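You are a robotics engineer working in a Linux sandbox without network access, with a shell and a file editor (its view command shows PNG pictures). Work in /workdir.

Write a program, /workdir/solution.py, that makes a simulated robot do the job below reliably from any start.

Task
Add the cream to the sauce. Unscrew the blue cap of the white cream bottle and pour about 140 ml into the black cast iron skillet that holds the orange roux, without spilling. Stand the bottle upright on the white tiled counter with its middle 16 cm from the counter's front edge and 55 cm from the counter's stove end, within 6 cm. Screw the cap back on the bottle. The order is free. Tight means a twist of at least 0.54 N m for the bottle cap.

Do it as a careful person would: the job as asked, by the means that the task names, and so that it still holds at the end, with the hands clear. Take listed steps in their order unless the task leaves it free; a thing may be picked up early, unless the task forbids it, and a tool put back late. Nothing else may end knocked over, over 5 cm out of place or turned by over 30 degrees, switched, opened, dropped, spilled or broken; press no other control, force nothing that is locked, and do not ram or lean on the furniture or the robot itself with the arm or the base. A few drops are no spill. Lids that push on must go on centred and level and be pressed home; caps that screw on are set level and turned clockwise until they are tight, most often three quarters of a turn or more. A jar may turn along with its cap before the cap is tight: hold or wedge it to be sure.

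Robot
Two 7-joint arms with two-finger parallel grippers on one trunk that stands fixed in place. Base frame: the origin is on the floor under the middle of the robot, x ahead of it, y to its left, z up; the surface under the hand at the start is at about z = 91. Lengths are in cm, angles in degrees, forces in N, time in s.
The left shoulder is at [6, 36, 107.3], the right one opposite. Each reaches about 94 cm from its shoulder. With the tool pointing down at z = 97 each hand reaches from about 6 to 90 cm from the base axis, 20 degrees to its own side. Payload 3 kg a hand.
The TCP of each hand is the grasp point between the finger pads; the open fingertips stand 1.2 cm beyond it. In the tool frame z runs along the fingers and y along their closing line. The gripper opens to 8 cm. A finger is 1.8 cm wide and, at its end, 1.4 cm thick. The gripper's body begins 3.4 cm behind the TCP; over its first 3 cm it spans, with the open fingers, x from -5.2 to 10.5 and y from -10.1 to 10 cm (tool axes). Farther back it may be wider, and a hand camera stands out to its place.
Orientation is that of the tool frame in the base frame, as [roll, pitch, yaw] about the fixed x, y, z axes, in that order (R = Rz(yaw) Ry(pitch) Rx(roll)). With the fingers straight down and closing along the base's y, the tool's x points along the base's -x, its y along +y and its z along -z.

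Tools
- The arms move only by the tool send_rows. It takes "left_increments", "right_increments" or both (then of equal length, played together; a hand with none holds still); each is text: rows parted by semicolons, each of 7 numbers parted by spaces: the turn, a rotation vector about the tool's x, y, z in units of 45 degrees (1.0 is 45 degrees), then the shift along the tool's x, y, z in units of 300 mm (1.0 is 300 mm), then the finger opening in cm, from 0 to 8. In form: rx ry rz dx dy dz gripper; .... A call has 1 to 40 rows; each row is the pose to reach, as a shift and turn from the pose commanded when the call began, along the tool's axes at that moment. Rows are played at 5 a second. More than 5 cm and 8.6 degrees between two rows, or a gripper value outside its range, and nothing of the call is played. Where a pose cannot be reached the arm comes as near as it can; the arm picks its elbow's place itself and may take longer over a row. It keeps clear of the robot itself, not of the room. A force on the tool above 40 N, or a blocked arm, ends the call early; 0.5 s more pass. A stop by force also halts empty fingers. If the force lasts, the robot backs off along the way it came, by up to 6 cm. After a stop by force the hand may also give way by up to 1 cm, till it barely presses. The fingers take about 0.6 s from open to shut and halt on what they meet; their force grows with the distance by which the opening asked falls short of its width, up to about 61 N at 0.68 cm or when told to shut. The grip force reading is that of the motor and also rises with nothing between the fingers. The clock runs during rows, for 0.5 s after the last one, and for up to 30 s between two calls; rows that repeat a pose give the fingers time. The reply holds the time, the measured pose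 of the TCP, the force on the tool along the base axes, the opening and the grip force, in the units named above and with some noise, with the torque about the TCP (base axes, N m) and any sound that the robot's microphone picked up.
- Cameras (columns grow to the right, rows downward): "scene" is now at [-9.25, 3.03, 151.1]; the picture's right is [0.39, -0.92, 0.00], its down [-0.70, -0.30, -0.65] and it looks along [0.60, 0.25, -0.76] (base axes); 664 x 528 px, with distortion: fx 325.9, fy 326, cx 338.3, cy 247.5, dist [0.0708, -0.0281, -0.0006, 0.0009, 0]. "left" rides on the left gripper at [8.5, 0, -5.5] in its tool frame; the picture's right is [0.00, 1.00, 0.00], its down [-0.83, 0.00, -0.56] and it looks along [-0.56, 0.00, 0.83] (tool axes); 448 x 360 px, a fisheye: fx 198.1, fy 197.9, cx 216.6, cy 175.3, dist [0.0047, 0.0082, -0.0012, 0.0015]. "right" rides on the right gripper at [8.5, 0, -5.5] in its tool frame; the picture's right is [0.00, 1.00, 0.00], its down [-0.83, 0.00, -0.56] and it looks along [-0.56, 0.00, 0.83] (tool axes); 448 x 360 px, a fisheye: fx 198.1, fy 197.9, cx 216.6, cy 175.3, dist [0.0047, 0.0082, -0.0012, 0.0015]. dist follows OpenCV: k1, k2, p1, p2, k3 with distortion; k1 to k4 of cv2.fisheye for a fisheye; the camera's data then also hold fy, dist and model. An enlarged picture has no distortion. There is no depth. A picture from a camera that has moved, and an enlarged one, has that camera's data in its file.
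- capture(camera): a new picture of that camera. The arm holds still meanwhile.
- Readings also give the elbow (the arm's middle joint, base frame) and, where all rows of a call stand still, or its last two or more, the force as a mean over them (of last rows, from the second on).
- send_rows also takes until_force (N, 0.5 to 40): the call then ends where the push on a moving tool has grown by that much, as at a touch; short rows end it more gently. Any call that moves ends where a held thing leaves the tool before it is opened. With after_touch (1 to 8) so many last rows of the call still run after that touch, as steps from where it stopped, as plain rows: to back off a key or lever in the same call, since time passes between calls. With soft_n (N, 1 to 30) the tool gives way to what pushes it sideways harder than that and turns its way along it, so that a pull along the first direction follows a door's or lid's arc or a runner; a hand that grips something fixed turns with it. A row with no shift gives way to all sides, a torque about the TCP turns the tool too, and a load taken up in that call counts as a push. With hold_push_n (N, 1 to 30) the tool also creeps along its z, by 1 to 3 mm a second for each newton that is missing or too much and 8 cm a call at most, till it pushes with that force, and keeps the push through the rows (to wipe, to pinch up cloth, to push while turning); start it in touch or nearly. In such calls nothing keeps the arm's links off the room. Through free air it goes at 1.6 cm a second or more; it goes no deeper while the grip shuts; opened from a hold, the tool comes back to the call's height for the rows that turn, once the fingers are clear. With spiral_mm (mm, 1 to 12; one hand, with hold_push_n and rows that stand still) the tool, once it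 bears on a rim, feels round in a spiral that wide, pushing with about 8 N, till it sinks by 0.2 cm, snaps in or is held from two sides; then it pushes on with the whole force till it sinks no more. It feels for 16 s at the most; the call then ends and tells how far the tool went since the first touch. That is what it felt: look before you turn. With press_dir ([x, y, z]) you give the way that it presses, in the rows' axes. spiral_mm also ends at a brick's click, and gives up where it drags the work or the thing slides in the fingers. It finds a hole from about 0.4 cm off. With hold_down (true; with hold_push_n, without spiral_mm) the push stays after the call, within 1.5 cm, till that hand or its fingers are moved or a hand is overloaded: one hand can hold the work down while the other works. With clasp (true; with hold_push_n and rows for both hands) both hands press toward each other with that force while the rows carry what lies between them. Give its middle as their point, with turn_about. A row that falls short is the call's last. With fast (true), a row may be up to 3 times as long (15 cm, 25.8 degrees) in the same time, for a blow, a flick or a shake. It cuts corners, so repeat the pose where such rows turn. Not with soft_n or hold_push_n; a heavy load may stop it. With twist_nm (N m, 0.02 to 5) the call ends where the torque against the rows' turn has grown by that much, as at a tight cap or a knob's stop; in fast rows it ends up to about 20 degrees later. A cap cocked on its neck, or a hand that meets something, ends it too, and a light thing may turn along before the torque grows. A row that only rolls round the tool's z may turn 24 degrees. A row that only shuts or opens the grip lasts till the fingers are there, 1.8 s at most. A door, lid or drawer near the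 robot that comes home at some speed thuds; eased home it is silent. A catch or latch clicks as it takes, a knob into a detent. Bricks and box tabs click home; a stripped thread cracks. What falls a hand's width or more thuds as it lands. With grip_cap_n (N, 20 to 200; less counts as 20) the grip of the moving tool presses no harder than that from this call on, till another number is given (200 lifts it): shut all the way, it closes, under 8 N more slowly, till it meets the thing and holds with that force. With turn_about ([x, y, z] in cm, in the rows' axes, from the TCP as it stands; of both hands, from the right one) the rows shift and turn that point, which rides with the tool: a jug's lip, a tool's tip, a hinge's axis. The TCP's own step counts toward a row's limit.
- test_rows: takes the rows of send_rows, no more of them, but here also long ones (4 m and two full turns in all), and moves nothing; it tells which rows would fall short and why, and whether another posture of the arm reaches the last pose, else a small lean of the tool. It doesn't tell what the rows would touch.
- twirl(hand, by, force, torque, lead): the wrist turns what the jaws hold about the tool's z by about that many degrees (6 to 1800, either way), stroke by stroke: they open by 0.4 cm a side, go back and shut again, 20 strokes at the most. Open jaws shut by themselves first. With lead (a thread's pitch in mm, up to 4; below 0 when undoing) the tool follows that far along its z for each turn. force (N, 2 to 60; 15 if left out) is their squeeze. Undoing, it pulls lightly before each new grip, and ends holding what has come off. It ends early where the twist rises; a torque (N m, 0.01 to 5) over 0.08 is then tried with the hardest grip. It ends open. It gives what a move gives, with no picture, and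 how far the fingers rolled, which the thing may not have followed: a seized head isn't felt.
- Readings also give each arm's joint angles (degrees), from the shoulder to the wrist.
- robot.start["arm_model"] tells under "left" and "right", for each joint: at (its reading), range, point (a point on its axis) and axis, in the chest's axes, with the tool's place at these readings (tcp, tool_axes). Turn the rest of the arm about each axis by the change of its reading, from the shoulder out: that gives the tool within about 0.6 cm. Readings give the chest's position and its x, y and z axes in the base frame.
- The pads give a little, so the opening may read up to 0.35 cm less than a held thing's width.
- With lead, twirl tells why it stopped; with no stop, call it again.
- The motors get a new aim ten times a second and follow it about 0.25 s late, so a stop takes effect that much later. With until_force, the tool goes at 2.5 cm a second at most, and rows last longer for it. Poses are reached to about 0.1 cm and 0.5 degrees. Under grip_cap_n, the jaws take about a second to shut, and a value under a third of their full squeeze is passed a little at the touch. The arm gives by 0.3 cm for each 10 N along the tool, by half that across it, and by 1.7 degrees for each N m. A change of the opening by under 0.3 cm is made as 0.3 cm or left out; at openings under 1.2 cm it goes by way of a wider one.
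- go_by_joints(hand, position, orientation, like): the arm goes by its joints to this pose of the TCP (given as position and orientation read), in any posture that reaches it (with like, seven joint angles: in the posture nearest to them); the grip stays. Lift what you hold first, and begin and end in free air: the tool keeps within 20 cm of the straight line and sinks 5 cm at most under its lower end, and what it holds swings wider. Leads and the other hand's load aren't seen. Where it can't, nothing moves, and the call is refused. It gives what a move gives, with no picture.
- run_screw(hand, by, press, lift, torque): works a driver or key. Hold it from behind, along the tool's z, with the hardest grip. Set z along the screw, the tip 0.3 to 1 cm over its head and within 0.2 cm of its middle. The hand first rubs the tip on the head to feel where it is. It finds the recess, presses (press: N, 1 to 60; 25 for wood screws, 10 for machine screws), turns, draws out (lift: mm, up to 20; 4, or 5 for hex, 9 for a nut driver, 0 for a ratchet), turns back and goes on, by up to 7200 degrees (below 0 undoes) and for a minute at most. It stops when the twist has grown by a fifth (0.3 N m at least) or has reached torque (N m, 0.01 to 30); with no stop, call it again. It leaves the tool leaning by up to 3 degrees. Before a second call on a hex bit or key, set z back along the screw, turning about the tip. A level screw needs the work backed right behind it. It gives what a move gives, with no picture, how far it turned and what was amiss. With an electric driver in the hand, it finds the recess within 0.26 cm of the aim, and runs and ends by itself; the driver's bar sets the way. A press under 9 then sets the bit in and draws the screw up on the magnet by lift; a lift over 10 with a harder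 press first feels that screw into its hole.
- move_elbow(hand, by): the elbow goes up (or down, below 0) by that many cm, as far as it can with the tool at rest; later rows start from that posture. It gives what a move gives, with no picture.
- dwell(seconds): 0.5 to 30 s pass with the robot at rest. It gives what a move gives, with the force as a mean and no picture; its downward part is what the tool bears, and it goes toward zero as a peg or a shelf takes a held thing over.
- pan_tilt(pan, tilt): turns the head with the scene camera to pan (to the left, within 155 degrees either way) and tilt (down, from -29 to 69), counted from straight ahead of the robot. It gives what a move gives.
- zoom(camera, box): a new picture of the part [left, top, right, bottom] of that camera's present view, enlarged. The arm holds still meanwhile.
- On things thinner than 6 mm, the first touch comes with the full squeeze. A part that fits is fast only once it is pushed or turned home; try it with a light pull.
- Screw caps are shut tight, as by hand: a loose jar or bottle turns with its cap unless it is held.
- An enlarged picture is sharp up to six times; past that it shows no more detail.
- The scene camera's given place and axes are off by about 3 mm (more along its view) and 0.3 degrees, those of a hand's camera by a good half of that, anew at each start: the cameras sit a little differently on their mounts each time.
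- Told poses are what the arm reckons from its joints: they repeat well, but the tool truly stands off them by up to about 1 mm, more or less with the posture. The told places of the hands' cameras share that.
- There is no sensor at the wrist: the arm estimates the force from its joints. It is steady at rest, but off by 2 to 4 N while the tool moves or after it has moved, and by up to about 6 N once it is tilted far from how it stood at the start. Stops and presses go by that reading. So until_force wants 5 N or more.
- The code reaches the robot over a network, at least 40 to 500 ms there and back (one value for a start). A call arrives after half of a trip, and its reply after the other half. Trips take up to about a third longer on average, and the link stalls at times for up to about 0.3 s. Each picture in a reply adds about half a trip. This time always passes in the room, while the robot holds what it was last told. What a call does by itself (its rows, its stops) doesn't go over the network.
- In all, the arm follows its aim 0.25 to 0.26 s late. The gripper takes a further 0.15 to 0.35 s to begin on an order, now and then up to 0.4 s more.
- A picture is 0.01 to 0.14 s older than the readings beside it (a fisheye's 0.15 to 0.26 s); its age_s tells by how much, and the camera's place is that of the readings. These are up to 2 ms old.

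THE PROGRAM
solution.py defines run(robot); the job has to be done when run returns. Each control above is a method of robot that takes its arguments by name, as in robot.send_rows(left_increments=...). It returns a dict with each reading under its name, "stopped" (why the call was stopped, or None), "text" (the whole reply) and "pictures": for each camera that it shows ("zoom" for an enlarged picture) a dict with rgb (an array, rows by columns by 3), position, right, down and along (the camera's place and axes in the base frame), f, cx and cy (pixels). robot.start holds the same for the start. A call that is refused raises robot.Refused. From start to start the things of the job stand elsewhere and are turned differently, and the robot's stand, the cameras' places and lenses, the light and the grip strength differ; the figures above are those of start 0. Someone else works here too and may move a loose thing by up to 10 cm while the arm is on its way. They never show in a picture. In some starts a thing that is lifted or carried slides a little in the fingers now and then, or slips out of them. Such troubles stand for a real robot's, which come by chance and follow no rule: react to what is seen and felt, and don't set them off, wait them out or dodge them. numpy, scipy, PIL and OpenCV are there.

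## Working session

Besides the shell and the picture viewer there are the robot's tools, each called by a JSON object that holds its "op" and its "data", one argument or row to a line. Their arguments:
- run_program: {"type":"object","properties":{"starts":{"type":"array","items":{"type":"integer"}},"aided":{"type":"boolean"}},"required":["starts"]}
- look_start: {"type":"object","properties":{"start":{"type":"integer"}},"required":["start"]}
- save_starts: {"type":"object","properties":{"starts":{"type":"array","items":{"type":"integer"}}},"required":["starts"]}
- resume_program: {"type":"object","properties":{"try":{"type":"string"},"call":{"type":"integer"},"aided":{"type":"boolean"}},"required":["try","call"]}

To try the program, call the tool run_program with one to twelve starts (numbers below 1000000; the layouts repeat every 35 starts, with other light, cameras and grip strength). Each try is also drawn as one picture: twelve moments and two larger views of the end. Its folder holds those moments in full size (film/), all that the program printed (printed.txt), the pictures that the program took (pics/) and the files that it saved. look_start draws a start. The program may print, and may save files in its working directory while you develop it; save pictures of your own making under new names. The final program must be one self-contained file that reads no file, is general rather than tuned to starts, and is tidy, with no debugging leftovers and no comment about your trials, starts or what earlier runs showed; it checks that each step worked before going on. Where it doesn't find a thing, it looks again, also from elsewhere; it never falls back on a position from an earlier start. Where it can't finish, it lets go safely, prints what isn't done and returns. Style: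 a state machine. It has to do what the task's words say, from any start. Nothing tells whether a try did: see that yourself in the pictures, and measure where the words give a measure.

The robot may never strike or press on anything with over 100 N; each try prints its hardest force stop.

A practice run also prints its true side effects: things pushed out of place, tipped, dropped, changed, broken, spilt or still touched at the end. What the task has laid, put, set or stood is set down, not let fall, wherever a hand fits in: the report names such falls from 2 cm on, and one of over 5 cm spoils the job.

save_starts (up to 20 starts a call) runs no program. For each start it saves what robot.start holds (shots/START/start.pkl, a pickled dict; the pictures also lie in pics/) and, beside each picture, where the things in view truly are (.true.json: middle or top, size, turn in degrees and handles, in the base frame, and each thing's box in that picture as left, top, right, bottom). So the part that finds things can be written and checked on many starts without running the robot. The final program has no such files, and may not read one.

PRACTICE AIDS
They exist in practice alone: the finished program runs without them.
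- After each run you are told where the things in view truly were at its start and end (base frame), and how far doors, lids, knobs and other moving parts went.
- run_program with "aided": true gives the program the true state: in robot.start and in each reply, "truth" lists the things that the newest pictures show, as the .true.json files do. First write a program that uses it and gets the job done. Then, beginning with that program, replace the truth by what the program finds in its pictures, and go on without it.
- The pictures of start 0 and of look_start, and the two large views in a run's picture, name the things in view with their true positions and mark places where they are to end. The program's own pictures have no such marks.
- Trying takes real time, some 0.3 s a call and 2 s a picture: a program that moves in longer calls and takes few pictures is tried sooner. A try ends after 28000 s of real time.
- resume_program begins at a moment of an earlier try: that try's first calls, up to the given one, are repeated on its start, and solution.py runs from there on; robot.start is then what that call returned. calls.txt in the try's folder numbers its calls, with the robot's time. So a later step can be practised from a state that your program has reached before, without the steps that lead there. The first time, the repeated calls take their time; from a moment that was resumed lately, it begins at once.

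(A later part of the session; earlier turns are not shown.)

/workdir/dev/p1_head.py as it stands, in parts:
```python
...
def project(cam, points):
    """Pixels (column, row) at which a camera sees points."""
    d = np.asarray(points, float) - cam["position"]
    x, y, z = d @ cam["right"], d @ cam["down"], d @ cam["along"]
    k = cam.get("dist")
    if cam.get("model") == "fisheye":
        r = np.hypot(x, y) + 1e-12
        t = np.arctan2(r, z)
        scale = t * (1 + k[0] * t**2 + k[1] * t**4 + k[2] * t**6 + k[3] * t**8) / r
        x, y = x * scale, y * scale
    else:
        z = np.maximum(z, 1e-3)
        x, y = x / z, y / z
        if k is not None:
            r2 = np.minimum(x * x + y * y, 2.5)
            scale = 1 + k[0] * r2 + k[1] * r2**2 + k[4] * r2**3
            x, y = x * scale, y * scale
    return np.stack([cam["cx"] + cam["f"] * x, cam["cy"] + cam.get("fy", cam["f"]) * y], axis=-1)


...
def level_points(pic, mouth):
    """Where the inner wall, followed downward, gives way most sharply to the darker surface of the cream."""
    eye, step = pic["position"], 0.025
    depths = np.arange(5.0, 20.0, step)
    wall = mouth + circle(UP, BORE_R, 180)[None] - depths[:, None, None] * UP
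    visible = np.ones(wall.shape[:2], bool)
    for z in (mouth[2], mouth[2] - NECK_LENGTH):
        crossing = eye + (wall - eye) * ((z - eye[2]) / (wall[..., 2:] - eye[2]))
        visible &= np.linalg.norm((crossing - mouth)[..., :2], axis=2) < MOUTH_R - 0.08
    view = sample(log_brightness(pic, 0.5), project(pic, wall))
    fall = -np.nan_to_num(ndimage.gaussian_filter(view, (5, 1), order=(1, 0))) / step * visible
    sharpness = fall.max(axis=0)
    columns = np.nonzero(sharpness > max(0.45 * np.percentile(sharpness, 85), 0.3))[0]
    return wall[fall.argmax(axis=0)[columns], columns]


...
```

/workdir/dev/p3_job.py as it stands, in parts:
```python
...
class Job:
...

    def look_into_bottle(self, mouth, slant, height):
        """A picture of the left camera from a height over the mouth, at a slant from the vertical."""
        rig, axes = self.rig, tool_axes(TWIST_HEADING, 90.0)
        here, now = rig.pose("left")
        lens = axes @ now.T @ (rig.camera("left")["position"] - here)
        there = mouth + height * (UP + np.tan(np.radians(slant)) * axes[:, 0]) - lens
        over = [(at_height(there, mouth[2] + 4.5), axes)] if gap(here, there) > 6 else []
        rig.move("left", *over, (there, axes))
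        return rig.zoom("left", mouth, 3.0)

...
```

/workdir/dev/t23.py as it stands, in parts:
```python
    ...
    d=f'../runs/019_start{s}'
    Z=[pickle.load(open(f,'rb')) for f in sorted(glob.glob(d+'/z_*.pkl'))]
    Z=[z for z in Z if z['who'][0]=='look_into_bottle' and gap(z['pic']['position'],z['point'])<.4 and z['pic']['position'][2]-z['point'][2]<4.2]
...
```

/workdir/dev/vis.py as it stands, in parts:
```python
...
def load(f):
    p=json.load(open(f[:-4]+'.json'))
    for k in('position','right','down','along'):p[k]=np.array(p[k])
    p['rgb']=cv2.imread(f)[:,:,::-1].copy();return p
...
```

{"op": "run_program", "data": {
  "starts": [4,14,16,19,21,22,24,28,31,32,33,34],
  "aided": true
}}

```text
start 4: the program ran to its end; ended at 243 s after 85 calls; force stops 0; side effects: spilled 139 ml or g; something was spilt; picture: runs/021_start4/film.png
truly, at the start (base frame, cm): crema bottle middle [92.6, -7.9, 101.2], turned -86.0 degrees; cast iron skillet middle [33.9, 9.3, 93.5], turned 92.0 degrees; front counter top [35.0, -47.0, 91.0], turned -90.0 degrees; prep bowl middle [55.9, -28.5, 93.2], turned -90.0 degrees; prep bowl middle [55.5, -44.2, 93.2], turned -60.0 degrees; garlic clove middle [54.4, -43.8, 91.9], turned -120.0 degrees; garlic clove middle [56.5, -43.4, 91.9], turned 120.0 degrees; garlic clove middle [55.7, -45.4, 91.9], turned 0.0 degrees; pasta bowl middle [71.4, -35.3, 94.5], turned -90.0 degrees; pasta bowl middle [71.4, -35.3, 93.3], turned -90.0 degrees; shrimp piece middle [68.1, -13.1, 93.6], turned -61.0 degrees; sausage slice middle [64.5, 7.7, 93.5], turned -23.0 degrees; shrimp piece middle [68.6, -10.7, 94.5], turned -121.0 degrees; shrimp piece middle [67.4, -10.8, 93.5], turned -102.0 degrees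; shrimp piece middle [70.2, -13.8, 93.6], turned -115.0 degrees; shrimp piece middle [70.9, -12.6, 94.4], turned -104.0 degrees
truly, at the end (base frame, cm): crema bottle middle [37.7, -20.3, 100.0], turned -11.0 degrees; cast iron skillet middle [33.9, 9.3, 93.5], turned 92.0 degrees; front counter top [35.0, -47.0, 91.0], turned -90.0 degrees; bottle cap middle [37.7, -20.3, 108.7], turned 72.0 degrees; prep bowl middle [55.9, -28.5, 93.2], turned -90.0 degrees; prep bowl middle [55.5, -44.2, 93.2], turned -60.0 degrees; garlic clove middle [55.7, -45.4, 91.9], turned 0.0 degrees; garlic clove middle [56.5, -43.4, 91.9], turned 120.0 degrees; burner grate middle [43.0, 51.5, 90.9], turned -90.0 degrees; prep bowl middle [57.0, -60.5, 93.2], turned -20.0 degrees; pasta bowl middle [71.4, -35.3, 94.5], turned -90.0 degrees; pasta bowl middle [71.4, -35.3, 93.3], turned -90.0 degrees; cooker dial middle [66.8, -57.4, 97.7], turned to 0.0 degrees (shut 0.0, open 120.0); stove oven dial middle [26.2, 43.5, 83.3], turned to 0.0 degrees (shut 0.0, open 260.0); shrimp piece middle [68.1, -13.1, 93.6], turned -61.0 degrees; shrimp piece middle [67.4, -10.8, 93.5], turned -102.0 degrees
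truly, parts that move: stove oven dial turns from 0 (shut) to 260 (open) degrees: 0 at the start, 0 to 0 on the way, 0 at the end; cooker dial turns from 0 (shut) to 120 (open) degrees: 0 at the start, 0 to 0 on the way, 0 at the end
Poured about 151 ml.

start 14: the program ran to its end; ended at 244 s after 92 calls; force stops 0; side effects: spilled 140 ml or g; something was spilt; picture: runs/021_start14/film.png
truly, at the start (base frame, cm): crema bottle middle [92.6, -2.9, 101.2], turned -86.0 degrees; cast iron skillet middle [34.2, 21.7, 93.5], turned 96.0 degrees; front counter top [35.0, -42.0, 91.0], turned -90.0 degrees; prep bowl middle [55.9, -23.5, 93.2], turned -90.0 degrees; prep bowl middle [55.5, -39.2, 93.2], turned -60.0 degrees; garlic clove middle [54.4, -38.8, 91.9], turned -120.0 degrees; garlic clove middle [56.5, -38.4, 91.9], turned 120.0 degrees; garlic clove middle [55.7, -40.4, 91.9], turned 0.0 degrees; pasta bowl middle [71.4, -30.3, 94.5], turned -90.0 degrees; pasta bowl middle [71.4, -30.3, 93.3], turned -90.0 degrees; shrimp piece middle [68.1, -8.1, 93.6], turned -61.0 degrees; shrimp piece middle [68.6, -5.7, 94.5], turned -121.0 degrees; shrimp piece middle [70.2, -8.8, 93.6], turned -115.0 degrees; sausage slice middle [64.5, 12.7, 93.5], turned -23.0 degrees; sausage slice middle [67.9, 14.9, 94.1], turned -156.0 degrees; shrimp piece middle [67.4, -5.8, 93.5], turned -102.0 degrees
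truly, at the end (base frame, cm): crema bottle middle [38.5, -14.9, 100.0], turned -19.0 degrees; cast iron skillet middle [34.2, 21.7, 93.5], turned 96.0 degrees; front counter top [35.0, -42.0, 91.0], turned -90.0 degrees; bottle cap middle [38.5, -14.9, 108.7], turned 73.0 degrees; prep bowl middle [55.9, -23.5, 93.2], turned -90.0 degrees; prep bowl middle [55.5, -39.2, 93.2], turned -60.0 degrees; garlic clove middle [56.5, -38.4, 91.9], turned 120.0 degrees; garlic clove middle [55.7, -40.4, 91.9], turned 0.0 degrees; pasta bowl middle [71.4, -30.3, 94.5], turned -90.0 degrees; prep bowl middle [57.0, -55.5, 93.2], turned -20.0 degrees; pasta bowl middle [71.4, -30.3, 93.3], turned -90.0 degrees; burner grate middle [43.0, 56.5, 90.9], turned -90.0 degrees; cooker dial middle [66.8, -52.4, 97.7], turned to 0.0 degrees (shut 0.0, open 120.0); shrimp piece middle [68.1, -8.1, 93.6], turned -61.0 degrees; stove oven dial middle [26.2, 48.5, 83.3], turned to 0.0 degrees (shut 0.0, open 260.0); shrimp piece middle [67.4, -5.8, 93.5], turned -102.0 degrees
truly, parts that move: cooker dial turns from 0 (shut) to 120 (open) degrees: 0 at the start, 0 to 0 on the way, 0 at the end; stove oven dial turns from 0 (shut) to 260 (open) degrees: 0 at the start, 0 to 0 on the way, 0 at the end
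Poured about 140 ml.

start 16: the program ran to its end; ended at 250 s after 85 calls; force stops 0; side effects: spilled 140 ml or g; something was spilt; picture: runs/021_start16/film.png
truly, at the start (base frame, cm): crema bottle middle [92.6, -2.9, 101.2], turned -86.0 degrees; cast iron skillet middle [33.2, 13.0, 93.5], turned 95.0 degrees; front counter top [35.0, -42.0, 91.0], turned -90.0 degrees; prep bowl middle [55.9, -23.5, 93.2], turned -90.0 degrees; pasta bowl middle [71.4, -30.3, 94.5], turned -90.0 degrees; prep bowl middle [55.5, -39.2, 93.2], turned -60.0 degrees; sausage slice middle [69.8, 16.2, 94.7], turned -47.0 degrees; sausage slice middle [67.6, 18.6, 93.4], turned 111.0 degrees; pasta bowl middle [71.4, -30.3, 93.3], turned -90.0 degrees; sausage slice middle [67.9, 14.9, 94.1], turned -156.0 degrees; sausage slice middle [69.1, 22.1, 93.4], turned -173.0 degrees; sausage slice middle [64.5, 12.7, 93.5], turned -23.0 degrees; garlic clove middle [56.5, -38.4, 91.9], turned 120.0 degrees; sausage slice middle [67.2, 14.5, 93.4], turned 44.0 degrees; sausage slice middle [71.5, 19.2, 94.1], turned 70.0 degrees; garlic clove middle [54.4, -38.8, 91.9], turned -120.0 degrees
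truly, at the end (base frame, cm): crema bottle middle [38.2, -16.1, 100.0], turned -21.0 degrees; cast iron skillet middle [33.2, 13.0, 93.5], turned 95.0 degrees; front counter top [35.0, -42.0, 91.0], turned -90.0 degrees; bottle cap middle [38.2, -16.1, 108.7], turned 72.0 degrees; prep bowl middle [55.9, -23.5, 93.2], turned -90.0 degrees; prep bowl middle [55.5, -39.2, 93.2], turned -60.0 degrees; garlic clove middle [55.7, -40.4, 91.9], turned 0.0 degrees; garlic clove middle [56.5, -38.4, 91.9], turned 120.0 degrees; prep bowl middle [57.0, -55.5, 93.2], turned -20.0 degrees; pasta bowl middle [71.4, -30.3, 94.5], turned -90.0 degrees; pasta bowl middle [71.4, -30.3, 93.3], turned -90.0 degrees; burner grate middle [43.0, 56.5, 90.9], turned -90.0 degrees; cooker dial middle [66.8, -52.4, 97.7], turned to 0.0 degrees (shut 0.0, open 120.0); shrimp piece middle [68.1, -8.1, 93.6], turned -61.0 degrees; stove oven dial middle [26.2, 48.5, 83.3], turned to 0.0 degrees (shut 0.0, open 260.0); shrimp piece middle [67.4, -5.8, 93.5], turned -102.0 degrees
truly, parts that move: cooker dial turns from 0 (shut) to 120 (open) degrees: 0 at the start, 0 to 0 on the way, 0 at the end; stove oven dial turns from 0 (shut) to 260 (open) degrees: 0 at the start, 0 to 0 on the way, 0 at the end
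Poured about 143 ml.

start 19: the program ran to its end; ended at 272 s after 88 calls; force stops 0; side effects: spilled 139 ml or g; something was spilt; picture: runs/021_start19/film.png
truly, at the start (base frame, cm): crema bottle middle [92.6, -2.9, 101.2], turned -86.0 degrees; cast iron skillet middle [35.0, 21.2, 93.5], turned 94.0 degrees; front counter top [35.0, -42.0, 91.0], turned -90.0 degrees; prep bowl middle [55.9, -23.5, 93.2], turned -90.0 degrees; sausage slice middle [69.8, 16.2, 94.7], turned -47.0 degrees; sausage slice middle [67.9, 14.9, 94.1], turned -156.0 degrees; sausage slice middle [64.5, 12.7, 93.5], turned -23.0 degrees; sausage slice middle [67.6, 18.6, 93.4], turned 111.0 degrees; sausage slice middle [67.2, 14.5, 93.4], turned 44.0 degrees; sausage slice middle [69.1, 22.1, 93.4], turned -173.0 degrees; sausage half slice middle [66.1, 10.6, 93.4], turned 100.0 degrees; sausage slice middle [71.5, 19.2, 94.1], turned 70.0 degrees; sausage slice middle [70.2, 13.1, 94.2], turned -64.0 degrees; sausage slice middle [68.8, 10.3, 94.1], turned 3.0 degrees; sausage slice middle [72.7, 13.9, 94.9], turned -114.0 degrees; sausage slice middle [70.9, 19.5, 93.4], turned -148.0 degrees
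truly, at the end (base frame, cm): crema bottle middle [37.8, -15.9, 100.0], turned -16.0 degrees; cast iron skillet middle [35.0, 21.2, 93.5], turned 94.0 degrees; front counter top [35.0, -42.0, 91.0], turned -90.0 degrees; bottle cap middle [37.8, -15.9, 108.7], turned 73.0 degrees; prep bowl middle [55.9, -23.5, 93.2], turned -90.0 degrees; prep bowl middle [55.5, -39.2, 93.2], turned -60.0 degrees; garlic clove middle [55.7, -40.4, 91.9], turned 0.0 degrees; garlic clove middle [56.5, -38.4, 91.9], turned 120.0 degrees; prep bowl middle [57.0, -55.5, 93.2], turned -20.0 degrees; pasta bowl middle [71.4, -30.3, 94.5], turned -90.0 degrees; burner grate middle [43.0, 56.5, 90.9], turned -90.0 degrees; pasta bowl middle [71.4, -30.3, 93.3], turned -90.0 degrees; cooker dial middle [66.8, -52.4, 97.7], turned to 0.0 degrees (shut 0.0, open 120.0); shrimp piece middle [68.1, -8.1, 93.6], turned -61.0 degrees; stove oven dial middle [26.2, 48.5, 83.3], turned to 0.0 degrees (shut 0.0, open 260.0); shrimp piece middle [67.4, -5.8, 93.5], turned -102.0 degrees
truly, parts that move: cooker dial turns from 0 (shut) to 120 (open) degrees: 0 at the start, 0 to 0 on the way, 0 at the end; stove oven dial turns from 0 (shut) to 260 (open) degrees: 0 at the start, 0 to 0 on the way, 0 at the end
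Poured about 140 ml.

start 21: the program ran to its end; ended at 241 s after 85 calls; force stops 0; side effects: spilled 140 ml or g; something was spilt; picture: runs/021_start21/film.png
truly, at the start (base frame, cm): crema bottle middle [92.6, -2.9, 101.2], turned -86.0 degrees; cast iron skillet middle [35.5, 11.1, 93.5], turned -93.0 degrees; front counter top [35.0, -42.0, 91.0], turned -90.0 degrees; prep bowl middle [55.9, -23.5, 93.2], turned -90.0 degrees; prep bowl middle [55.5, -39.2, 93.2], turned -60.0 degrees; garlic clove middle [54.3, -38.8, 91.9], turned -120.0 degrees; garlic clove middle [56.4, -38.4, 91.9], turned 120.0 degrees; garlic clove middle [55.7, -40.4, 91.9], turned 0.0 degrees; sausage slice middle [64.5, 12.6, 93.5], turned -23.0 degrees; pasta bowl middle [71.4, -30.3, 94.5], turned -90.0 degrees; sausage slice middle [67.9, 14.9, 94.1], turned -156.0 degrees; sausage half slice middle [66.1, 10.6, 93.4], turned 100.0 degrees; sausage slice middle [67.2, 14.5, 93.4], turned 44.0 degrees; pasta bowl middle [71.4, -30.3, 93.3], turned -90.0 degrees; sausage half slice middle [65.6, 6.2, 93.5], turned -178.0 degrees; sausage slice middle [69.8, 16.1, 94.7], turned -47.0 degrees
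truly, at the end (base frame, cm): crema bottle middle [38.2, -15.0, 100.0], turned -17.0 degrees; cast iron skillet middle [35.5, 11.1, 93.5], turned -93.0 degrees; front counter top [35.0, -42.0, 91.0], turned -90.0 degrees; bottle cap middle [38.2, -15.0, 108.7], turned 76.0 degrees; prep bowl middle [55.9, -23.5, 93.2], turned -90.0 degrees; prep bowl middle [55.5, -39.2, 93.2], turned -60.0 degrees; garlic clove middle [56.4, -38.4, 91.9], turned 120.0 degrees; garlic clove middle [55.7, -40.4, 91.9], turned 0.0 degrees; pasta bowl middle [71.4, -30.3, 94.5], turned -90.0 degrees; burner grate middle [43.0, 56.5, 90.9], turned -90.0 degrees; prep bowl middle [57.0, -55.5, 93.2], turned -20.0 degrees; pasta bowl middle [71.4, -30.3, 93.3], turned -90.0 degrees; cooker dial middle [66.8, -52.4, 97.7], turned to 0.0 degrees (shut 0.0, open 120.0); shrimp piece middle [68.1, -8.1, 93.6], turned -61.0 degrees; stove oven dial middle [26.2, 48.5, 83.3], turned to 0.0 degrees (shut 0.0, open 260.0); shrimp piece middle [67.4, -5.9, 93.5], turned -102.0 degrees
truly, parts that move: cooker dial turns from 0 (shut) to 120 (open) degrees: 0 at the start, 0 to 0 on the way, 0 at the end; stove oven dial turns from 0 (shut) to 260 (open) degrees: 0 at the start, 0 to 0 on the way, 0 at the end
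Poured about 143 ml.

start 22: the program ran to its end; ended at 263 s after 85 calls; force stops 0; side effects: spilled 142 ml or g; something was spilt; picture: runs/021_start22/film.png
truly, at the start (base frame, cm): crema bottle middle [92.7, 2.1, 101.2], turned -86.0 degrees; cast iron skillet middle [35.3, 20.6, 93.5], turned -88.0 degrees; front counter top [35.0, -37.0, 91.0], turned -90.0 degrees; dish cupboard light button middle [73.3, -10.2, 140.6], slid to -0.0 (shut 0.0, open 0.2); prep bowl middle [55.9, -18.5, 93.2], turned -90.0 degrees; sausage slice middle [67.6, 23.6, 93.4], turned 111.0 degrees; sausage slice middle [69.8, 21.1, 94.7], turned -47.0 degrees; sausage slice middle [69.1, 27.1, 93.4], turned -173.0 degrees; prep bowl middle [55.5, -34.2, 93.2], turned -60.0 degrees; sausage slice middle [67.9, 19.9, 94.1], turned -156.0 degrees; sausage slice middle [71.5, 24.1, 94.1], turned 70.0 degrees; sausage slice middle [64.5, 17.6, 93.5], turned -23.0 degrees; pasta bowl middle [71.4, -25.3, 94.5], turned -90.0 degrees; sausage slice middle [67.2, 19.5, 93.4], turned 44.0 degrees; garlic clove middle [54.3, -33.8, 91.9], turned -120.0 degrees; garlic clove middle [56.4, -33.4, 91.9], turned 120.0 degrees
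truly, at the end (base frame, cm): crema bottle middle [37.9, -10.1, 100.0], turned -126.0 degrees; cast iron skillet middle [35.3, 20.6, 93.5], turned -88.0 degrees; bottle cap middle [37.9, -10.1, 108.7], turned -53.0 degrees; prep bowl middle [55.9, -18.5, 93.2], turned -90.0 degrees; garlic clove middle [54.3, -33.8, 91.9], turned -120.0 degrees; prep bowl middle [55.5, -34.2, 93.2], turned -60.0 degrees; garlic clove middle [56.4, -33.4, 91.9], turned 120.0 degrees; garlic clove middle [55.7, -35.4, 91.9], turned 0.0 degrees; burner grate middle [43.0, 61.5, 90.9], turned -90.0 degrees; pasta bowl middle [71.4, -25.3, 94.5], turned -90.0 degrees; prep bowl middle [57.0, -50.5, 93.2], turned -20.0 degrees; pasta bowl middle [71.4, -25.3, 93.3], turned -90.0 degrees; cooker dial middle [66.8, -47.4, 97.7], turned to 0.0 degrees (shut 0.0, open 120.0); stove oven dial middle [26.2, 53.5, 83.3], turned to 0.0 degrees (shut 0.0, open 260.0); shrimp piece middle [68.1, -3.1, 93.6], turned -61.0 degrees; shrimp piece middle [67.4, -0.9, 93.5], turned -102.0 degrees
truly, parts that move: dish cupboard light button slides from 0 (shut) to 2 (open) mm: -0 at the start, -0 to -0 on the way, -0 at the end; cooker dial turns from 0 (shut) to 120 (open) degrees: 0 at the start, 0 to 0 on the way, 0 at the end; stove oven dial turns from 0 (shut) to 260 (open) degrees: 0 at the start, 0 to 0 on the way, 0 at the end
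Poured about 149 ml.

start 24: the program ran to its end; ended at 259 s after 84 calls; force stops 0; side effects: spilled 131 ml or g; something was spilt; picture: runs/021_start24/film.png
truly, at the start (base frame, cm): crema bottle middle [92.6, -2.9, 101.2], turned -86.0 degrees; cast iron skillet middle [36.1, 22.7, 93.5], turned 87.0 degrees; front counter top [35.0, -42.0, 91.0], turned -90.0 degrees; prep bowl middle [55.9, -23.5, 93.2], turned -90.0 degrees; sausage slice middle [64.5, 12.6, 93.5], turned -23.0 degrees; sausage slice middle [67.9, 14.9, 94.1], turned -156.0 degrees; sausage slice middle [69.8, 16.1, 94.7], turned -47.0 degrees; prep bowl middle [55.5, -39.2, 93.2], turned -60.0 degrees; sausage slice middle [67.6, 18.6, 93.4], turned 111.0 degrees; sausage slice middle [67.2, 14.5, 93.4], turned 44.0 degrees; sausage half slice middle [66.1, 10.6, 93.4], turned 100.0 degrees; garlic clove middle [54.3, -38.8, 91.9], turned -120.0 degrees; sausage slice middle [68.8, 10.3, 94.1], turned 3.0 degrees; sausage slice middle [69.1, 22.1, 93.4], turned -173.0 degrees; garlic clove middle [56.4, -38.4, 91.9], turned 120.0 degrees; sausage slice middle [70.2, 13.1, 94.2], turned -64.0 degrees
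truly, at the end (base frame, cm): crema bottle middle [38.5, -14.9, 100.0], turned -20.0 degrees; cast iron skillet middle [36.1, 22.7, 93.5], turned 87.0 degrees; front counter top [35.0, -42.0, 91.0], turned -90.0 degrees; bottle cap middle [38.5, -14.9, 108.7], turned 69.0 degrees; prep bowl middle [55.9, -23.5, 93.2], turned -90.0 degrees; garlic clove middle [54.3, -38.8, 91.9], turned -120.0 degrees; prep bowl middle [55.5, -39.2, 93.2], turned -60.0 degrees; garlic clove middle [56.4, -38.4, 91.9], turned 120.0 degrees; garlic clove middle [55.7, -40.4, 91.9], turned 0.0 degrees; pasta bowl middle [71.4, -30.3, 94.5], turned -90.0 degrees; burner grate middle [43.0, 56.5, 90.9], turned -90.0 degrees; prep bowl middle [57.0, -55.5, 93.2], turned -20.0 degrees; pasta bowl middle [71.4, -30.3, 93.3], turned -90.0 degrees; cooker dial middle [66.8, -52.4, 97.7], turned to 0.0 degrees (shut 0.0, open 120.0); shrimp piece middle [68.1, -8.1, 93.6], turned -61.0 degrees; stove oven dial middle [26.2, 48.5, 83.3], turned to 0.0 degrees (shut 0.0, open 260.0)
truly, parts that move: cooker dial turns from 0 (shut) to 120 (open) degrees: 0 at the start, 0 to 0 on the way, 0 at the end; stove oven dial turns from 0 (shut) to 260 (open) degrees: 0 at the start, 0 to 0 on the way, 0 at the end
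Poured about 138 ml.

start 28: the program ran to its end; ended at 259 s after 84 calls; force stops 0; side effects: spilled 134 ml or g; something was spilt; picture: runs/021_start28/film.png
truly, at the start (base frame, cm): crema bottle middle [92.6, -2.9, 101.2], turned -86.0 degrees; cast iron skillet middle [36.5, 18.4, 93.5], turned 90.0 degrees; front counter top [35.0, -42.0, 91.0], turned -90.0 degrees; sausage slice middle [64.5, 12.6, 93.5], turned -23.0 degrees; sausage slice middle [67.9, 14.9, 94.1], turned -156.0 degrees; sausage half slice middle [66.1, 10.6, 93.4], turned 100.0 degrees; sausage slice middle [67.2, 14.5, 93.4], turned 44.0 degrees; sausage slice middle [67.6, 18.6, 93.4], turned 111.0 degrees; sausage slice middle [69.8, 16.1, 94.7], turned -47.0 degrees; prep bowl middle [55.9, -23.5, 93.2], turned -90.0 degrees; sausage half slice middle [65.6, 6.2, 93.5], turned -178.0 degrees; sausage slice middle [68.8, 10.3, 94.1], turned 3.0 degrees; sausage slice middle [69.1, 22.1, 93.4], turned -173.0 degrees; sausage slice middle [70.2, 13.1, 94.2], turned -64.0 degrees; sausage slice middle [71.5, 19.1, 94.1], turned 70.0 degrees; sausage half slice middle [67.7, 5.4, 93.5], turned 178.0 degrees
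truly, at the end (base frame, cm): crema bottle middle [37.5, -16.3, 100.0], turned -14.0 degrees; cast iron skillet middle [36.5, 18.4, 93.5], turned 90.0 degrees; front counter top [35.0, -42.0, 91.0], turned -90.0 degrees; bottle cap middle [37.5, -16.3, 108.7], turned 74.0 degrees; prep bowl middle [55.9, -23.5, 93.2], turned -90.0 degrees; prep bowl middle [55.5, -39.2, 93.2], turned -60.0 degrees; garlic clove middle [55.7, -40.4, 91.9], turned 0.0 degrees; garlic clove middle [56.4, -38.4, 91.9], turned 120.0 degrees; prep bowl middle [57.0, -55.5, 93.2], turned -20.0 degrees; pasta bowl middle [71.4, -30.3, 94.5], turned -90.0 degrees; burner grate middle [43.0, 56.5, 90.9], turned -90.0 degrees; pasta bowl middle [71.4, -30.3, 93.3], turned -90.0 degrees; cooker dial middle [66.8, -52.4, 97.7], turned to 0.0 degrees (shut 0.0, open 120.0); stove oven dial middle [26.2, 48.5, 83.3], turned to 0.0 degrees (shut 0.0, open 260.0); shrimp piece middle [68.1, -8.1, 93.6], turned -61.0 degrees; shrimp piece middle [67.4, -5.9, 93.5], turned -102.0 degrees
truly, parts that move: stove oven dial turns from 0 (shut) to 260 (open) degrees: 0 at the start, 0 to 0 on the way, 0 at the end; cooker dial turns from 0 (shut) to 120 (open) degrees: 0 at the start, 0 to 0 on the way, 0 at the end
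Poured about 146 ml.

start 31: the program ran to its end; ended at 244 s after 85 calls; force stops 0; side effects: spilled 140 ml or g; something was spilt; picture: runs/021_start31/film.png
truly, at the start (base frame, cm): crema bottle middle [92.6, -2.9, 101.2], turned -86.0 degrees; cast iron skillet middle [36.5, 18.4, 93.5], turned 90.0 degrees; front counter top [35.0, -42.0, 91.0], turned -90.0 degrees; sausage slice middle [69.8, 16.1, 94.7], turned -47.0 degrees; sausage slice middle [69.1, 22.1, 93.4], turned -173.0 degrees; sausage slice middle [67.6, 18.6, 93.4], turned 111.0 degrees; sausage slice middle [67.9, 14.9, 94.1], turned -156.0 degrees; sausage slice middle [71.5, 19.1, 94.1], turned 70.0 degrees; sausage slice middle [70.9, 19.5, 93.4], turned -148.0 degrees; sausage slice middle [67.2, 14.5, 93.4], turned 44.0 degrees; sausage slice middle [64.5, 12.6, 93.5], turned -23.0 degrees; sausage slice middle [72.4, 16.0, 94.2], turned 162.0 degrees; sausage slice middle [72.7, 13.8, 94.9], turned -114.0 degrees; sausage slice middle [74.9, 22.0, 94.1], turned -89.0 degrees; sausage slice middle [73.7, 23.4, 93.4], turned 53.0 degrees; sausage slice middle [70.2, 13.1, 94.2], turned -64.0 degrees
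truly, at the end (base frame, cm): crema bottle middle [38.2, -14.2, 100.0], turned -24.0 degrees; cast iron skillet middle [36.5, 18.4, 93.5], turned 90.0 degrees; front counter top [35.0, -42.0, 91.0], turned -90.0 degrees; bottle cap middle [38.2, -14.2, 108.7], turned 76.0 degrees; prep bowl middle [55.9, -23.5, 93.2], turned -90.0 degrees; prep bowl middle [55.5, -39.2, 93.2], turned -60.0 degrees; garlic clove middle [56.4, -38.4, 91.9], turned 120.0 degrees; garlic clove middle [55.7, -40.4, 91.9], turned 0.0 degrees; pasta bowl middle [71.4, -30.3, 94.5], turned -90.0 degrees; pasta bowl middle [71.4, -30.3, 93.3], turned -90.0 degrees; burner grate middle [43.0, 56.5, 90.9], turned -90.0 degrees; prep bowl middle [57.0, -55.5, 93.2], turned -20.0 degrees; cooker dial middle [66.8, -52.4, 97.7], turned to 0.0 degrees (shut 0.0, open 120.0); shrimp piece middle [68.1, -8.1, 93.6], turned -61.0 degrees; shrimp piece middle [67.4, -5.9, 93.5], turned -102.0 degrees; shrimp piece middle [70.2, -8.8, 93.6], turned -115.0 degrees
truly, parts that move: cooker dial turns from 0 (shut) to 120 (open) degrees: 0 at the start, 0 to 0 on the way, 0 at the end; stove oven dial turns from 0 (shut) to 260 (open) degrees: 0 at the start, 0 to 0 on the way, 0 at the end
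Poured about 145 ml.

start 32: the program ran to its end; ended at 244 s after 85 calls; force stops 0; side effects: spilled 134 ml or g; something was spilt; picture: runs/021_start32/film.png
truly, at the start (base frame, cm): crema bottle middle [92.6, -12.9, 101.2], turned -86.0 degrees; cast iron skillet middle [36.5, 8.4, 93.5], turned 90.0 degrees; front counter top [35.0, -52.0, 91.0], turned -90.0 degrees; prep bowl middle [55.9, -33.5, 93.2], turned -90.0 degrees; prep bowl middle [55.5, -49.2, 93.2], turned -60.0 degrees; garlic clove middle [54.4, -48.8, 91.9], turned -120.0 degrees; garlic clove middle [56.5, -48.4, 91.9], turned 120.0 degrees; garlic clove middle [55.7, -50.4, 91.9], turned 0.0 degrees; pasta bowl middle [71.4, -40.3, 94.5], turned -90.0 degrees; pasta bowl middle [71.4, -40.3, 93.3], turned -90.0 degrees; cooker dial middle [66.8, -62.4, 97.7], turned to 0.0 degrees (shut 0.0, open 120.0); glass lid middle [82.2, -62.4, 110.0], turned -90.0 degrees; sausage slice middle [64.5, 2.7, 93.5], turned -23.0 degrees; shrimp piece middle [68.1, -18.1, 93.6], turned -61.0 degrees; prep bowl middle [57.0, -65.5, 93.2], turned -20.0 degrees; sausage slice middle [67.9, 4.9, 94.1], turned -156.0 degrees
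truly, at the end (base frame, cm): crema bottle middle [38.5, -24.8, 100.0], turned -13.0 degrees; cast iron skillet middle [36.5, 8.4, 93.5], turned 90.0 degrees; front counter top [35.0, -52.0, 91.0], turned -90.0 degrees; bottle cap middle [38.5, -24.8, 108.7], turned 73.0 degrees; prep bowl middle [55.9, -33.5, 93.2], turned -90.0 degrees; prep bowl middle [55.5, -49.2, 93.2], turned -60.0 degrees; garlic clove middle [56.5, -48.4, 91.9], turned 120.0 degrees; garlic clove middle [55.7, -50.4, 91.9], turned 0.0 degrees; burner grate middle [43.0, 46.5, 90.9], turned -90.0 degrees; pasta bowl middle [71.4, -40.3, 94.5], turned -90.0 degrees; prep bowl middle [57.0, -65.5, 93.2], turned -20.0 degrees; pasta bowl middle [71.4, -40.3, 93.3], turned -90.0 degrees; cooker dial middle [66.8, -62.4, 97.7], turned to 0.0 degrees (shut 0.0, open 120.0); stove oven dial middle [26.2, 38.5, 83.3], turned to 0.0 degrees (shut 0.0, open 260.0); shrimp piece middle [68.1, -18.1, 93.6], turned -61.0 degrees; shrimp piece middle [67.4, -15.8, 93.5], turned -102.0 degrees
truly, parts that move: cooker dial turns from 0 (shut) to 120 (open) degrees: 0 at the start, 0 to 0 on the way, 0 at the end; stove oven dial turns from 0 (shut) to 260 (open) degrees: 0 at the start, 0 to 0 on the way, 0 at the end
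Poured about 153 ml.

start 33: the program ran to its end; ended at 242 s after 89 calls; force stops 0; side effects: spilled 139 ml or g; something was spilt; picture: runs/021_start33/film.png
truly, at the start (base frame, cm): crema bottle middle [92.6, -2.9, 101.2], turned -86.0 degrees; cast iron skillet middle [36.5, 18.4, 93.5], turned 90.0 degrees; front counter top [35.0, -42.0, 91.0], turned -90.0 degrees; dish cupboard light button middle [73.3, -15.2, 140.6], slid to -0.0 (shut 0.0, open 0.2); prep bowl middle [55.9, -23.5, 93.2], turned -90.0 degrees; pasta bowl middle [71.4, -30.3, 94.5], turned -90.0 degrees; prep bowl middle [55.5, -39.2, 93.2], turned -60.0 degrees; garlic clove middle [56.5, -38.4, 91.9], turned 120.0 degrees; pasta bowl middle [71.4, -30.3, 93.3], turned -90.0 degrees; garlic clove middle [54.4, -38.8, 91.9], turned -120.0 degrees; sausage slice middle [64.5, 12.7, 93.5], turned -23.0 degrees; garlic clove middle [55.7, -40.4, 91.9], turned 0.0 degrees; sausage half slice middle [66.1, 10.6, 93.4], turned 100.0 degrees; sausage slice middle [67.9, 14.9, 94.1], turned -156.0 degrees; sausage half slice middle [65.6, 6.2, 93.5], turned -178.0 degrees; sausage slice middle [67.2, 14.5, 93.4], turned 44.0 degrees
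truly, at the end (base frame, cm): crema bottle middle [39.0, -14.9, 100.0], turned -16.0 degrees; cast iron skillet middle [36.5, 18.4, 93.5], turned 90.0 degrees; front counter top [35.0, -42.0, 91.0], turned -90.0 degrees; bottle cap middle [39.0, -14.9, 108.7], turned 73.0 degrees; prep bowl middle [55.9, -23.5, 93.2], turned -90.0 degrees; prep bowl middle [55.5, -39.2, 93.2], turned -60.0 degrees; garlic clove middle [56.5, -38.4, 91.9], turned 120.0 degrees; garlic clove middle [55.7, -40.4, 91.9], turned 0.0 degrees; pasta bowl middle [71.4, -30.3, 94.5], turned -90.0 degrees; prep bowl middle [57.0, -55.5, 93.2], turned -20.0 degrees; pasta bowl middle [71.4, -30.3, 93.3], turned -90.0 degrees; burner grate middle [43.0, 56.5, 90.9], turned -90.0 degrees; cooker dial middle [66.8, -52.4, 97.7], turned to 0.0 degrees (shut 0.0, open 120.0); shrimp piece middle [68.1, -8.1, 93.6], turned -61.0 degrees; shrimp piece middle [67.4, -5.8, 93.5], turned -102.0 degrees; stove oven dial middle [26.2, 48.5, 83.3], turned to 0.0 degrees (shut 0.0, open 260.0)
truly, parts that move: dish cupboard light button slides from 0 (shut) to 2 (open) mm: -0 at the start, -0 to -0 on the way, -0 at the end; cooker dial turns from 0 (shut) to 120 (open) degrees: 0 at the start, 0 to 0 on the way, 0 at the end; stove oven dial turns from 0 (shut) to 260 (open) degrees: 0 at the start, 0 to 0 on the way, 0 at the end
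Poured about 142 ml.

start 34: the program ran to its end; ended at 236 s after 85 calls; force stops 0; side effects: spilled 135 ml or g; something was spilt; picture: runs/021_start34/film.png
truly, at the start (base frame, cm): crema bottle middle [92.6, -2.9, 101.2], turned -86.0 degrees; cast iron skillet middle [36.5, 18.4, 93.5], turned 90.0 degrees; front counter top [35.0, -42.0, 91.0], turned -90.0 degrees; prep bowl middle [55.9, -23.5, 93.2], turned -90.0 degrees; prep bowl middle [55.5, -39.2, 93.2], turned -60.0 degrees; shrimp piece middle [68.1, -8.1, 93.6], turned -61.0 degrees; garlic clove middle [54.4, -38.8, 91.9], turned -120.0 degrees; shrimp piece middle [68.6, -5.7, 94.5], turned -121.0 degrees; garlic clove middle [56.5, -38.4, 91.9], turned 120.0 degrees; shrimp piece middle [67.4, -5.8, 93.5], turned -102.0 degrees; pasta bowl middle [71.4, -30.3, 94.5], turned -90.0 degrees; shrimp piece middle [70.2, -8.8, 93.6], turned -115.0 degrees; shrimp piece middle [70.9, -7.6, 94.4], turned -104.0 degrees; garlic clove middle [55.7, -40.4, 91.9], turned 0.0 degrees; sausage slice middle [64.5, 12.7, 93.5], turned -23.0 degrees; shrimp piece middle [68.3, -3.9, 93.6], turned 176.0 degrees
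truly, at the end (base frame, cm): crema bottle middle [37.6, -15.8, 100.0], turned -19.0 degrees; cast iron skillet middle [36.5, 18.4, 93.5], turned 90.0 degrees; front counter top [35.0, -42.0, 91.0], turned -90.0 degrees; bottle cap middle [37.6, -15.8, 108.7], turned 71.0 degrees; prep bowl middle [55.9, -23.5, 93.2], turned -90.0 degrees; prep bowl middle [55.5, -39.2, 93.2], turned -60.0 degrees; garlic clove middle [55.7, -40.4, 91.9], turned 0.0 degrees; garlic clove middle [56.5, -38.4, 91.9], turned 120.0 degrees; prep bowl middle [57.0, -55.5, 93.2], turned -20.0 degrees; burner grate middle [43.0, 56.5, 90.9], turned -90.0 degrees; pasta bowl middle [71.4, -30.3, 94.5], turned -90.0 degrees; pasta bowl middle [71.4, -30.3, 93.3], turned -90.0 degrees; cooker dial middle [66.8, -52.4, 97.7], turned to 0.0 degrees (shut 0.0, open 120.0); stove oven dial middle [26.2, 48.5, 83.3], turned to 0.0 degrees (shut 0.0, open 260.0); shrimp piece middle [68.1, -8.1, 93.6], turned -61.0 degrees; shrimp piece middle [67.4, -5.8, 93.5], turned -102.0 degrees
truly, parts that move: cooker dial turns from 0 (shut) to 120 (open) degrees: 0 at the start, 0 to 0 on the way, 0 at the end; stove oven dial turns from 0 (shut) to 260 (open) degrees: 0 at the start, 0 to 0 on the way, 0 at the end
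Poured about 139 ml.
```

```bash
cd /workdir; for s in 4 14 16 19 21 22 24 28 31 32 33 34; do echo "$s: $(grep -E "fit_level|SINCE" runs/021_start$s/log.txt | sed -E 's/SINCE ([0-9]+).*/@\1/; s/.*-> ([0-9]+\.[0-9]{2}|None).*\), ([0-9]+), ([0-9]+).*/\1(\2\/\3)/' | tr '\n' ' ') $(grep -E 'STATE (regrip|recover)' runs/021_start$s/log.txt | sed -E "s/.*STATE ([a-z]+).*'mouth_in_hand': array(\([^)]*\)).*/\1 \2/")"; done; grep -h "dwell" runs/021_start4/log.txt | head -8
cat > /tmp/r.py <<'E'
import glob,pickle,cv2,numpy as np
ims=[]
for s in (22,14,19,33):
    ims.append(np.hstack([cv2.resize(pickle.load(open(f,'rb'))['pic']['rgb'][...,::-1],(360,290)) for f in sorted(glob.glob(f'runs/021_start{s}/r_*.pkl'))[:4]]))
cv2.imwrite('/tmp/m.png',np.vstack(ims))
E
python3 /tmp/r.py
```

```text
4: 7.93(88/88) @27 11.51(138/151) @36 11.54(146/161) @46 11.52(130/148) @56 11.52(127/144) @66 11.53(118/135)  
14: 10.57(138/138) @26 14.06(126/128) @36 14.07(131/136) @46 14.07(120/132) @55 14.05(120/120) @65 14.05(125/129)  regrip ([11.54,  0.03,  0.76])
16: 10.47(137/138) @27 13.97(104/133) @37 13.97(96/136) @47 13.97(98/136) @57 13.99(118/130) @67 14.01(101/136)  
19: 9.48(105/126) @27 None(75/158) @37 None(66/147) @48 12.79(84/159) @58 12.84(82/157) @69 None(61/158) None(61/227) None(111/361)  
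21: 9.82(113/113) @27 13.30(104/149) @37 13.31(113/147) @47 13.30(101/138) @57 13.27(100/146) @67 13.28(102/146)  
22: 10.24(122/122) @27 13.88(77/111) @37 13.88(87/121) @48 13.89(89/121) @58 13.89(102/126) @68 13.91(96/130)  
24: 8.93(100/100) @27 12.25(149/162) @37 12.23(135/150) @48 12.22(138/153) @58 12.22(153/160) @68 12.22(136/148)  
28: 8.24(79/79) @27 11.72(142/146) @37 11.71(140/145) @47 11.74(140/144) @58 11.73(134/146) @68 11.73(145/149)  
31: 9.68(110/110) @27 13.19(131/143) @36 13.20(103/151) @46 13.20(135/163) @56 13.17(101/140) @66 13.18(110/148)  
32: 8.02(122/122) @27 11.72(130/139) @36 11.71(133/143) @46 11.67(137/146) @56 11.70(140/149) @66 11.68(123/130)  
33: 10.17(104/104) @26 13.56(64/95) @36 13.65(70/100) @46 13.63(60/91) @56 13.62(49/78) @65 None(47/98) None(32/167) 13.64(156/268)  
34: 10.39(100/105) @27 13.76(62/97) @37 None(20/70) @47 None(38/81) @57 None(31/70) @67 13.82(49/77)  
  #42 dwell t=115.8 wall=51 {'seconds': 1.0}
  #43 dwell t=117.5 wall=48 {'seconds': 1.0}
  #44 dwell t=119.2 wall=48 {'seconds': 1.0}
  #45 dwell t=120.5 wall=11 {'seconds': 0.5999999999999914}
  #51 dwell t=142.4 wall=13 {'seconds': 5.0}
  #52 dwell t=145.8 wall=10 {'seconds': 2.7999999999999945}
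  #55 dwell t=153.5 wall=13 {'seconds': 5.0}
  #56 dwell t=155.9 wall=8 {'seconds': 1.7}
```

View /tmp/m.png

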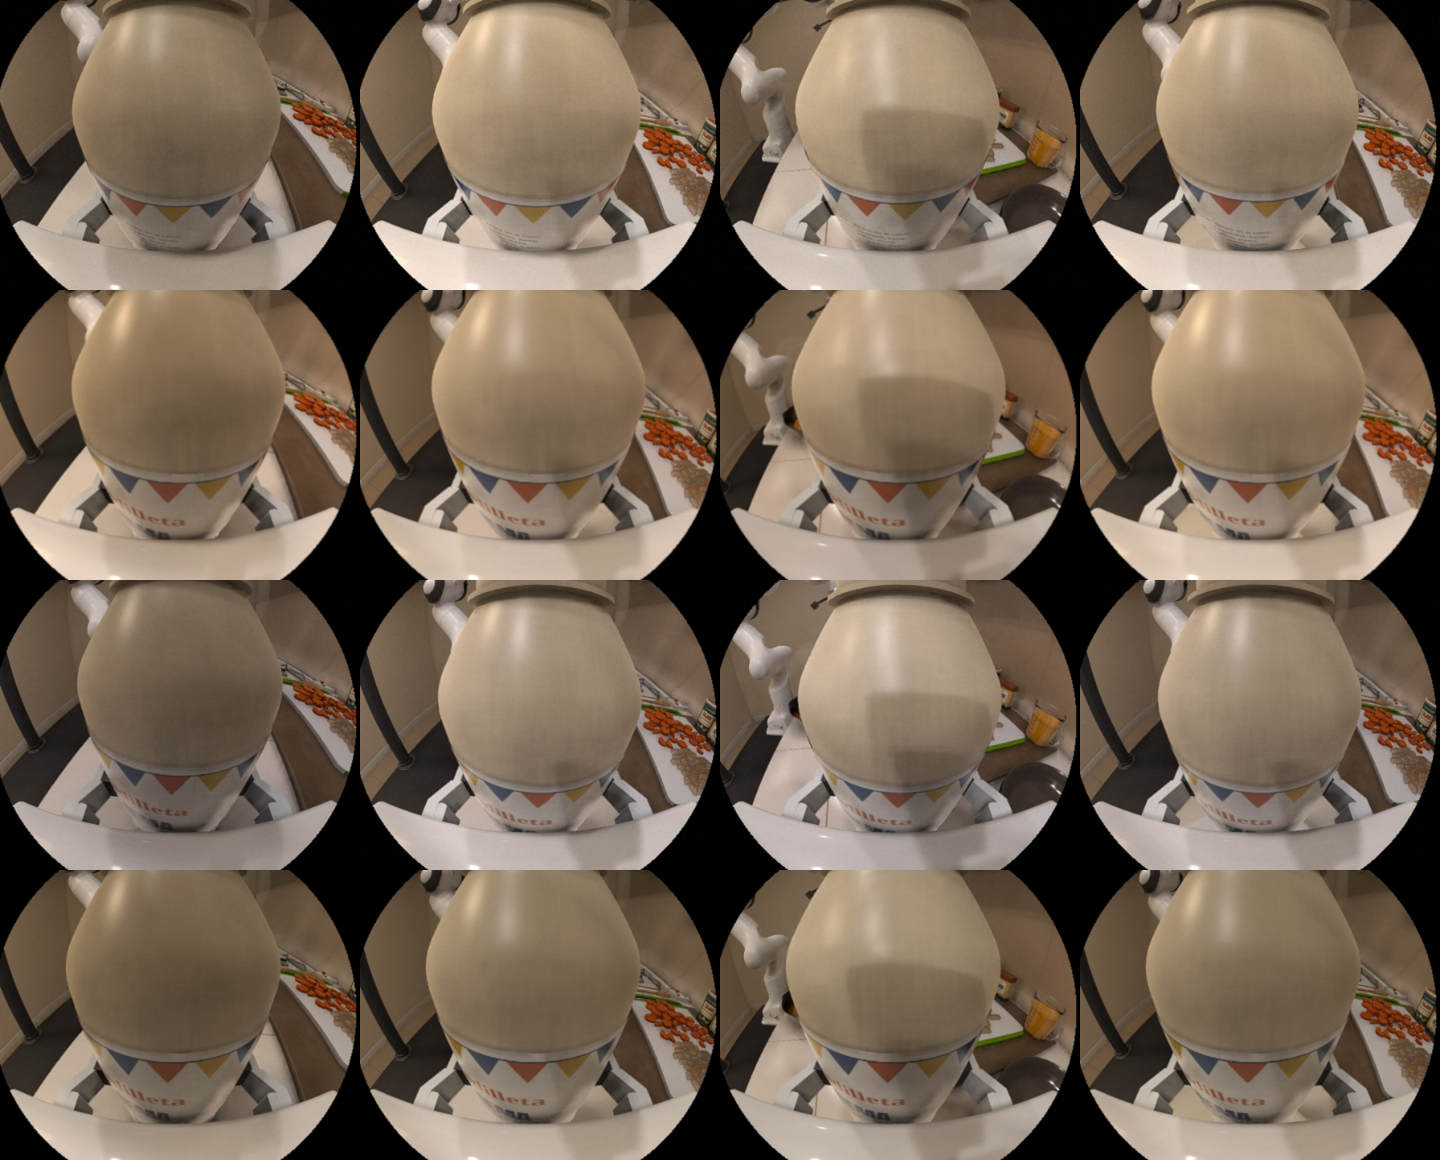

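```bash
cd /workdir/dev; cat > t24.py <<'E'
import pickle,glob,sys,re
src=open('p1_head.py').read()
Z={}
for d in sorted(glob.glob('../runs/021_*'))+sorted(glob.glob('../runs/020_*')):
    z=[pickle.load(open(f,'rb')) for f in sorted(glob.glob(d+'/z_*.pkl'))]
    z=[q for q in z if q['who'][0]=='look_into_bottle' and q['pic']['position'][2]-q['point'][2]<4.2]
    Z[d[8:]]=z[:4] if '021' in d else z[:1]
G=[]
for sg in ('(5, 1)','(5, 3)','(6, 5)'):
    g={};exec(src.replace('(5, 1), order',sg+', mode=("nearest","wrap"), order'),g);G.append(g)
for k,zs in Z.items():
    o=[]
    for g in G:
        for z in zs:
            g['DBG'].clear();f=g['fit_level']([z['pic']],z['point']);d=g['DBG'][0] if g['DBG'] else ([0,0,0],0,0)
            o.append('%5.2f%s%3d/%3d'%(d[0][2],' ' if f else '!',d[1],d[2]))
        o.append('|')
    print(k[-2:],*o)
E
python3 t24.py
```

```text
14 10.57 138/138 14.07 125/128 14.08 131/136 14.08 121/132 | 10.57 145/145 14.07 129/129 14.08 131/131 14.08 131/131 | 10.56 149/149 14.07 128/128 14.08 130/130 14.08 130/130 |
16 10.47 137/138 13.97 104/133 13.98  97/136 13.97  98/136 | 10.47 153/153 13.98 113/121 13.98 115/128 13.97 118/130 | 10.46 166/166 13.97 111/113 13.98 112/119 13.97 117/124 |
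19  9.49 105/126 12.64! 75/158 12.62! 66/147 12.79  84/159 |  9.48 101/112 12.62  83/157 12.79  93/146 12.75 100/160 |  9.47 103/111 12.63  87/147 12.79  94/140 12.77 119/156 |
21  9.82 113/113 13.30 104/149 13.31 113/147 13.30 101/138 |  9.82 116/116 13.30 110/146 13.32 114/145 13.31 100/135 |  9.81 120/120 13.30  92/125 13.33 101/131 13.31  96/121 |
22 10.25 122/122 13.88  76/111 13.88  88/121 13.89  89/121 | 10.25 122/122 13.88  85/119 13.88 111/135 13.90  90/114 | 10.24 124/124 13.88  95/130 13.88 116/140 13.90  98/118 |
24  8.93  99/ 99 12.25 149/162 12.24 135/150 12.23 139/153 |  8.94  98/ 98 12.25 153/165 12.24 151/157 12.22 148/156 |  8.93 100/100 12.25 161/164 12.24 163/163 12.22 159/163 |
28  8.24  79/ 79 11.72 142/146 11.72 140/145 11.74 141/145 |  8.22  89/ 89 11.73 156/157 11.72 144/149 11.75 152/152 |  8.21  91/ 91 11.73 160/160 11.72 155/155 11.74 156/156 |
31  9.68 110/110 13.19 131/143 13.20 103/151 13.20 135/163 |  9.68 130/130 13.19 140/146 13.20 114/151 13.20 147/162 |  9.67 127/127 13.19 139/139 13.20 116/145 13.20 152/157 |
32  8.03 122/122 11.72 130/139 11.72 133/143 11.68 137/146 |  8.03 124/125 11.72 139/142 11.71 138/143 11.68 141/148 |  8.02 131/131 11.71 148/148 11.71 149/149 11.68 144/144 |
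33 10.18 104/104 13.56  64/ 94 13.65  70/ 98 13.64  60/ 90 | 10.18 110/110 13.58  59/ 75 13.65  70/ 90 13.65  55/ 63 | 10.17 105/105 13.58  64/ 64 13.65  75/ 81 13.66  53/ 53 |
34 10.39 100/105 13.77  62/ 96 11.75! 20/ 70 11.94! 38/ 81 | 10.39 105/105 13.76  66/ 73 13.77  51/ 55 11.93  46/ 71 | 10.38 113/113 13.63  57/ 57 13.79  51/ 51  0.00!  0/  0 |
t4  7.94  88/ 88 11.52 138/151 11.54 146/161 11.53 130/148 |  7.94  80/ 80 11.52 142/155 11.54 148/161 11.53 136/156 |  7.93  77/ 77 11.51 149/155 11.54 156/165 11.53 140/158 |
19  9.48 101/120 |  9.50 100/107 |  9.45  95/ 95 |
20  9.97 108/108 |  9.96 104/104 |  9.96 118/118 |
21  9.81 118/119 |  9.80 120/120 |  9.80 131/131 |
22 10.28 150/150 | 10.28 156/156 | 10.28 163/163 |
23  9.37 150/150 |  9.37 159/159 |  9.37 164/164 |
24  8.94  85/ 85 |  8.94  94/ 94 |  8.94  91/ 91 |
25  9.84 110/110 |  9.84 107/107 |  9.84 112/112 |
27  8.26  87/ 87 |  8.28  83/ 83 |  8.26  82/ 82 |
28  8.24  75/ 75 |  8.26  76/ 76 |  8.23  85/ 85 |
29  9.46 120/123 |  9.46 127/127 |  9.45 124/124 |
30  9.63  94/102 |  9.63  95/ 95 |  9.62 105/105 |
t5 10.02 113/113 | 10.02 135/135 | 10.01 146/146 |
```

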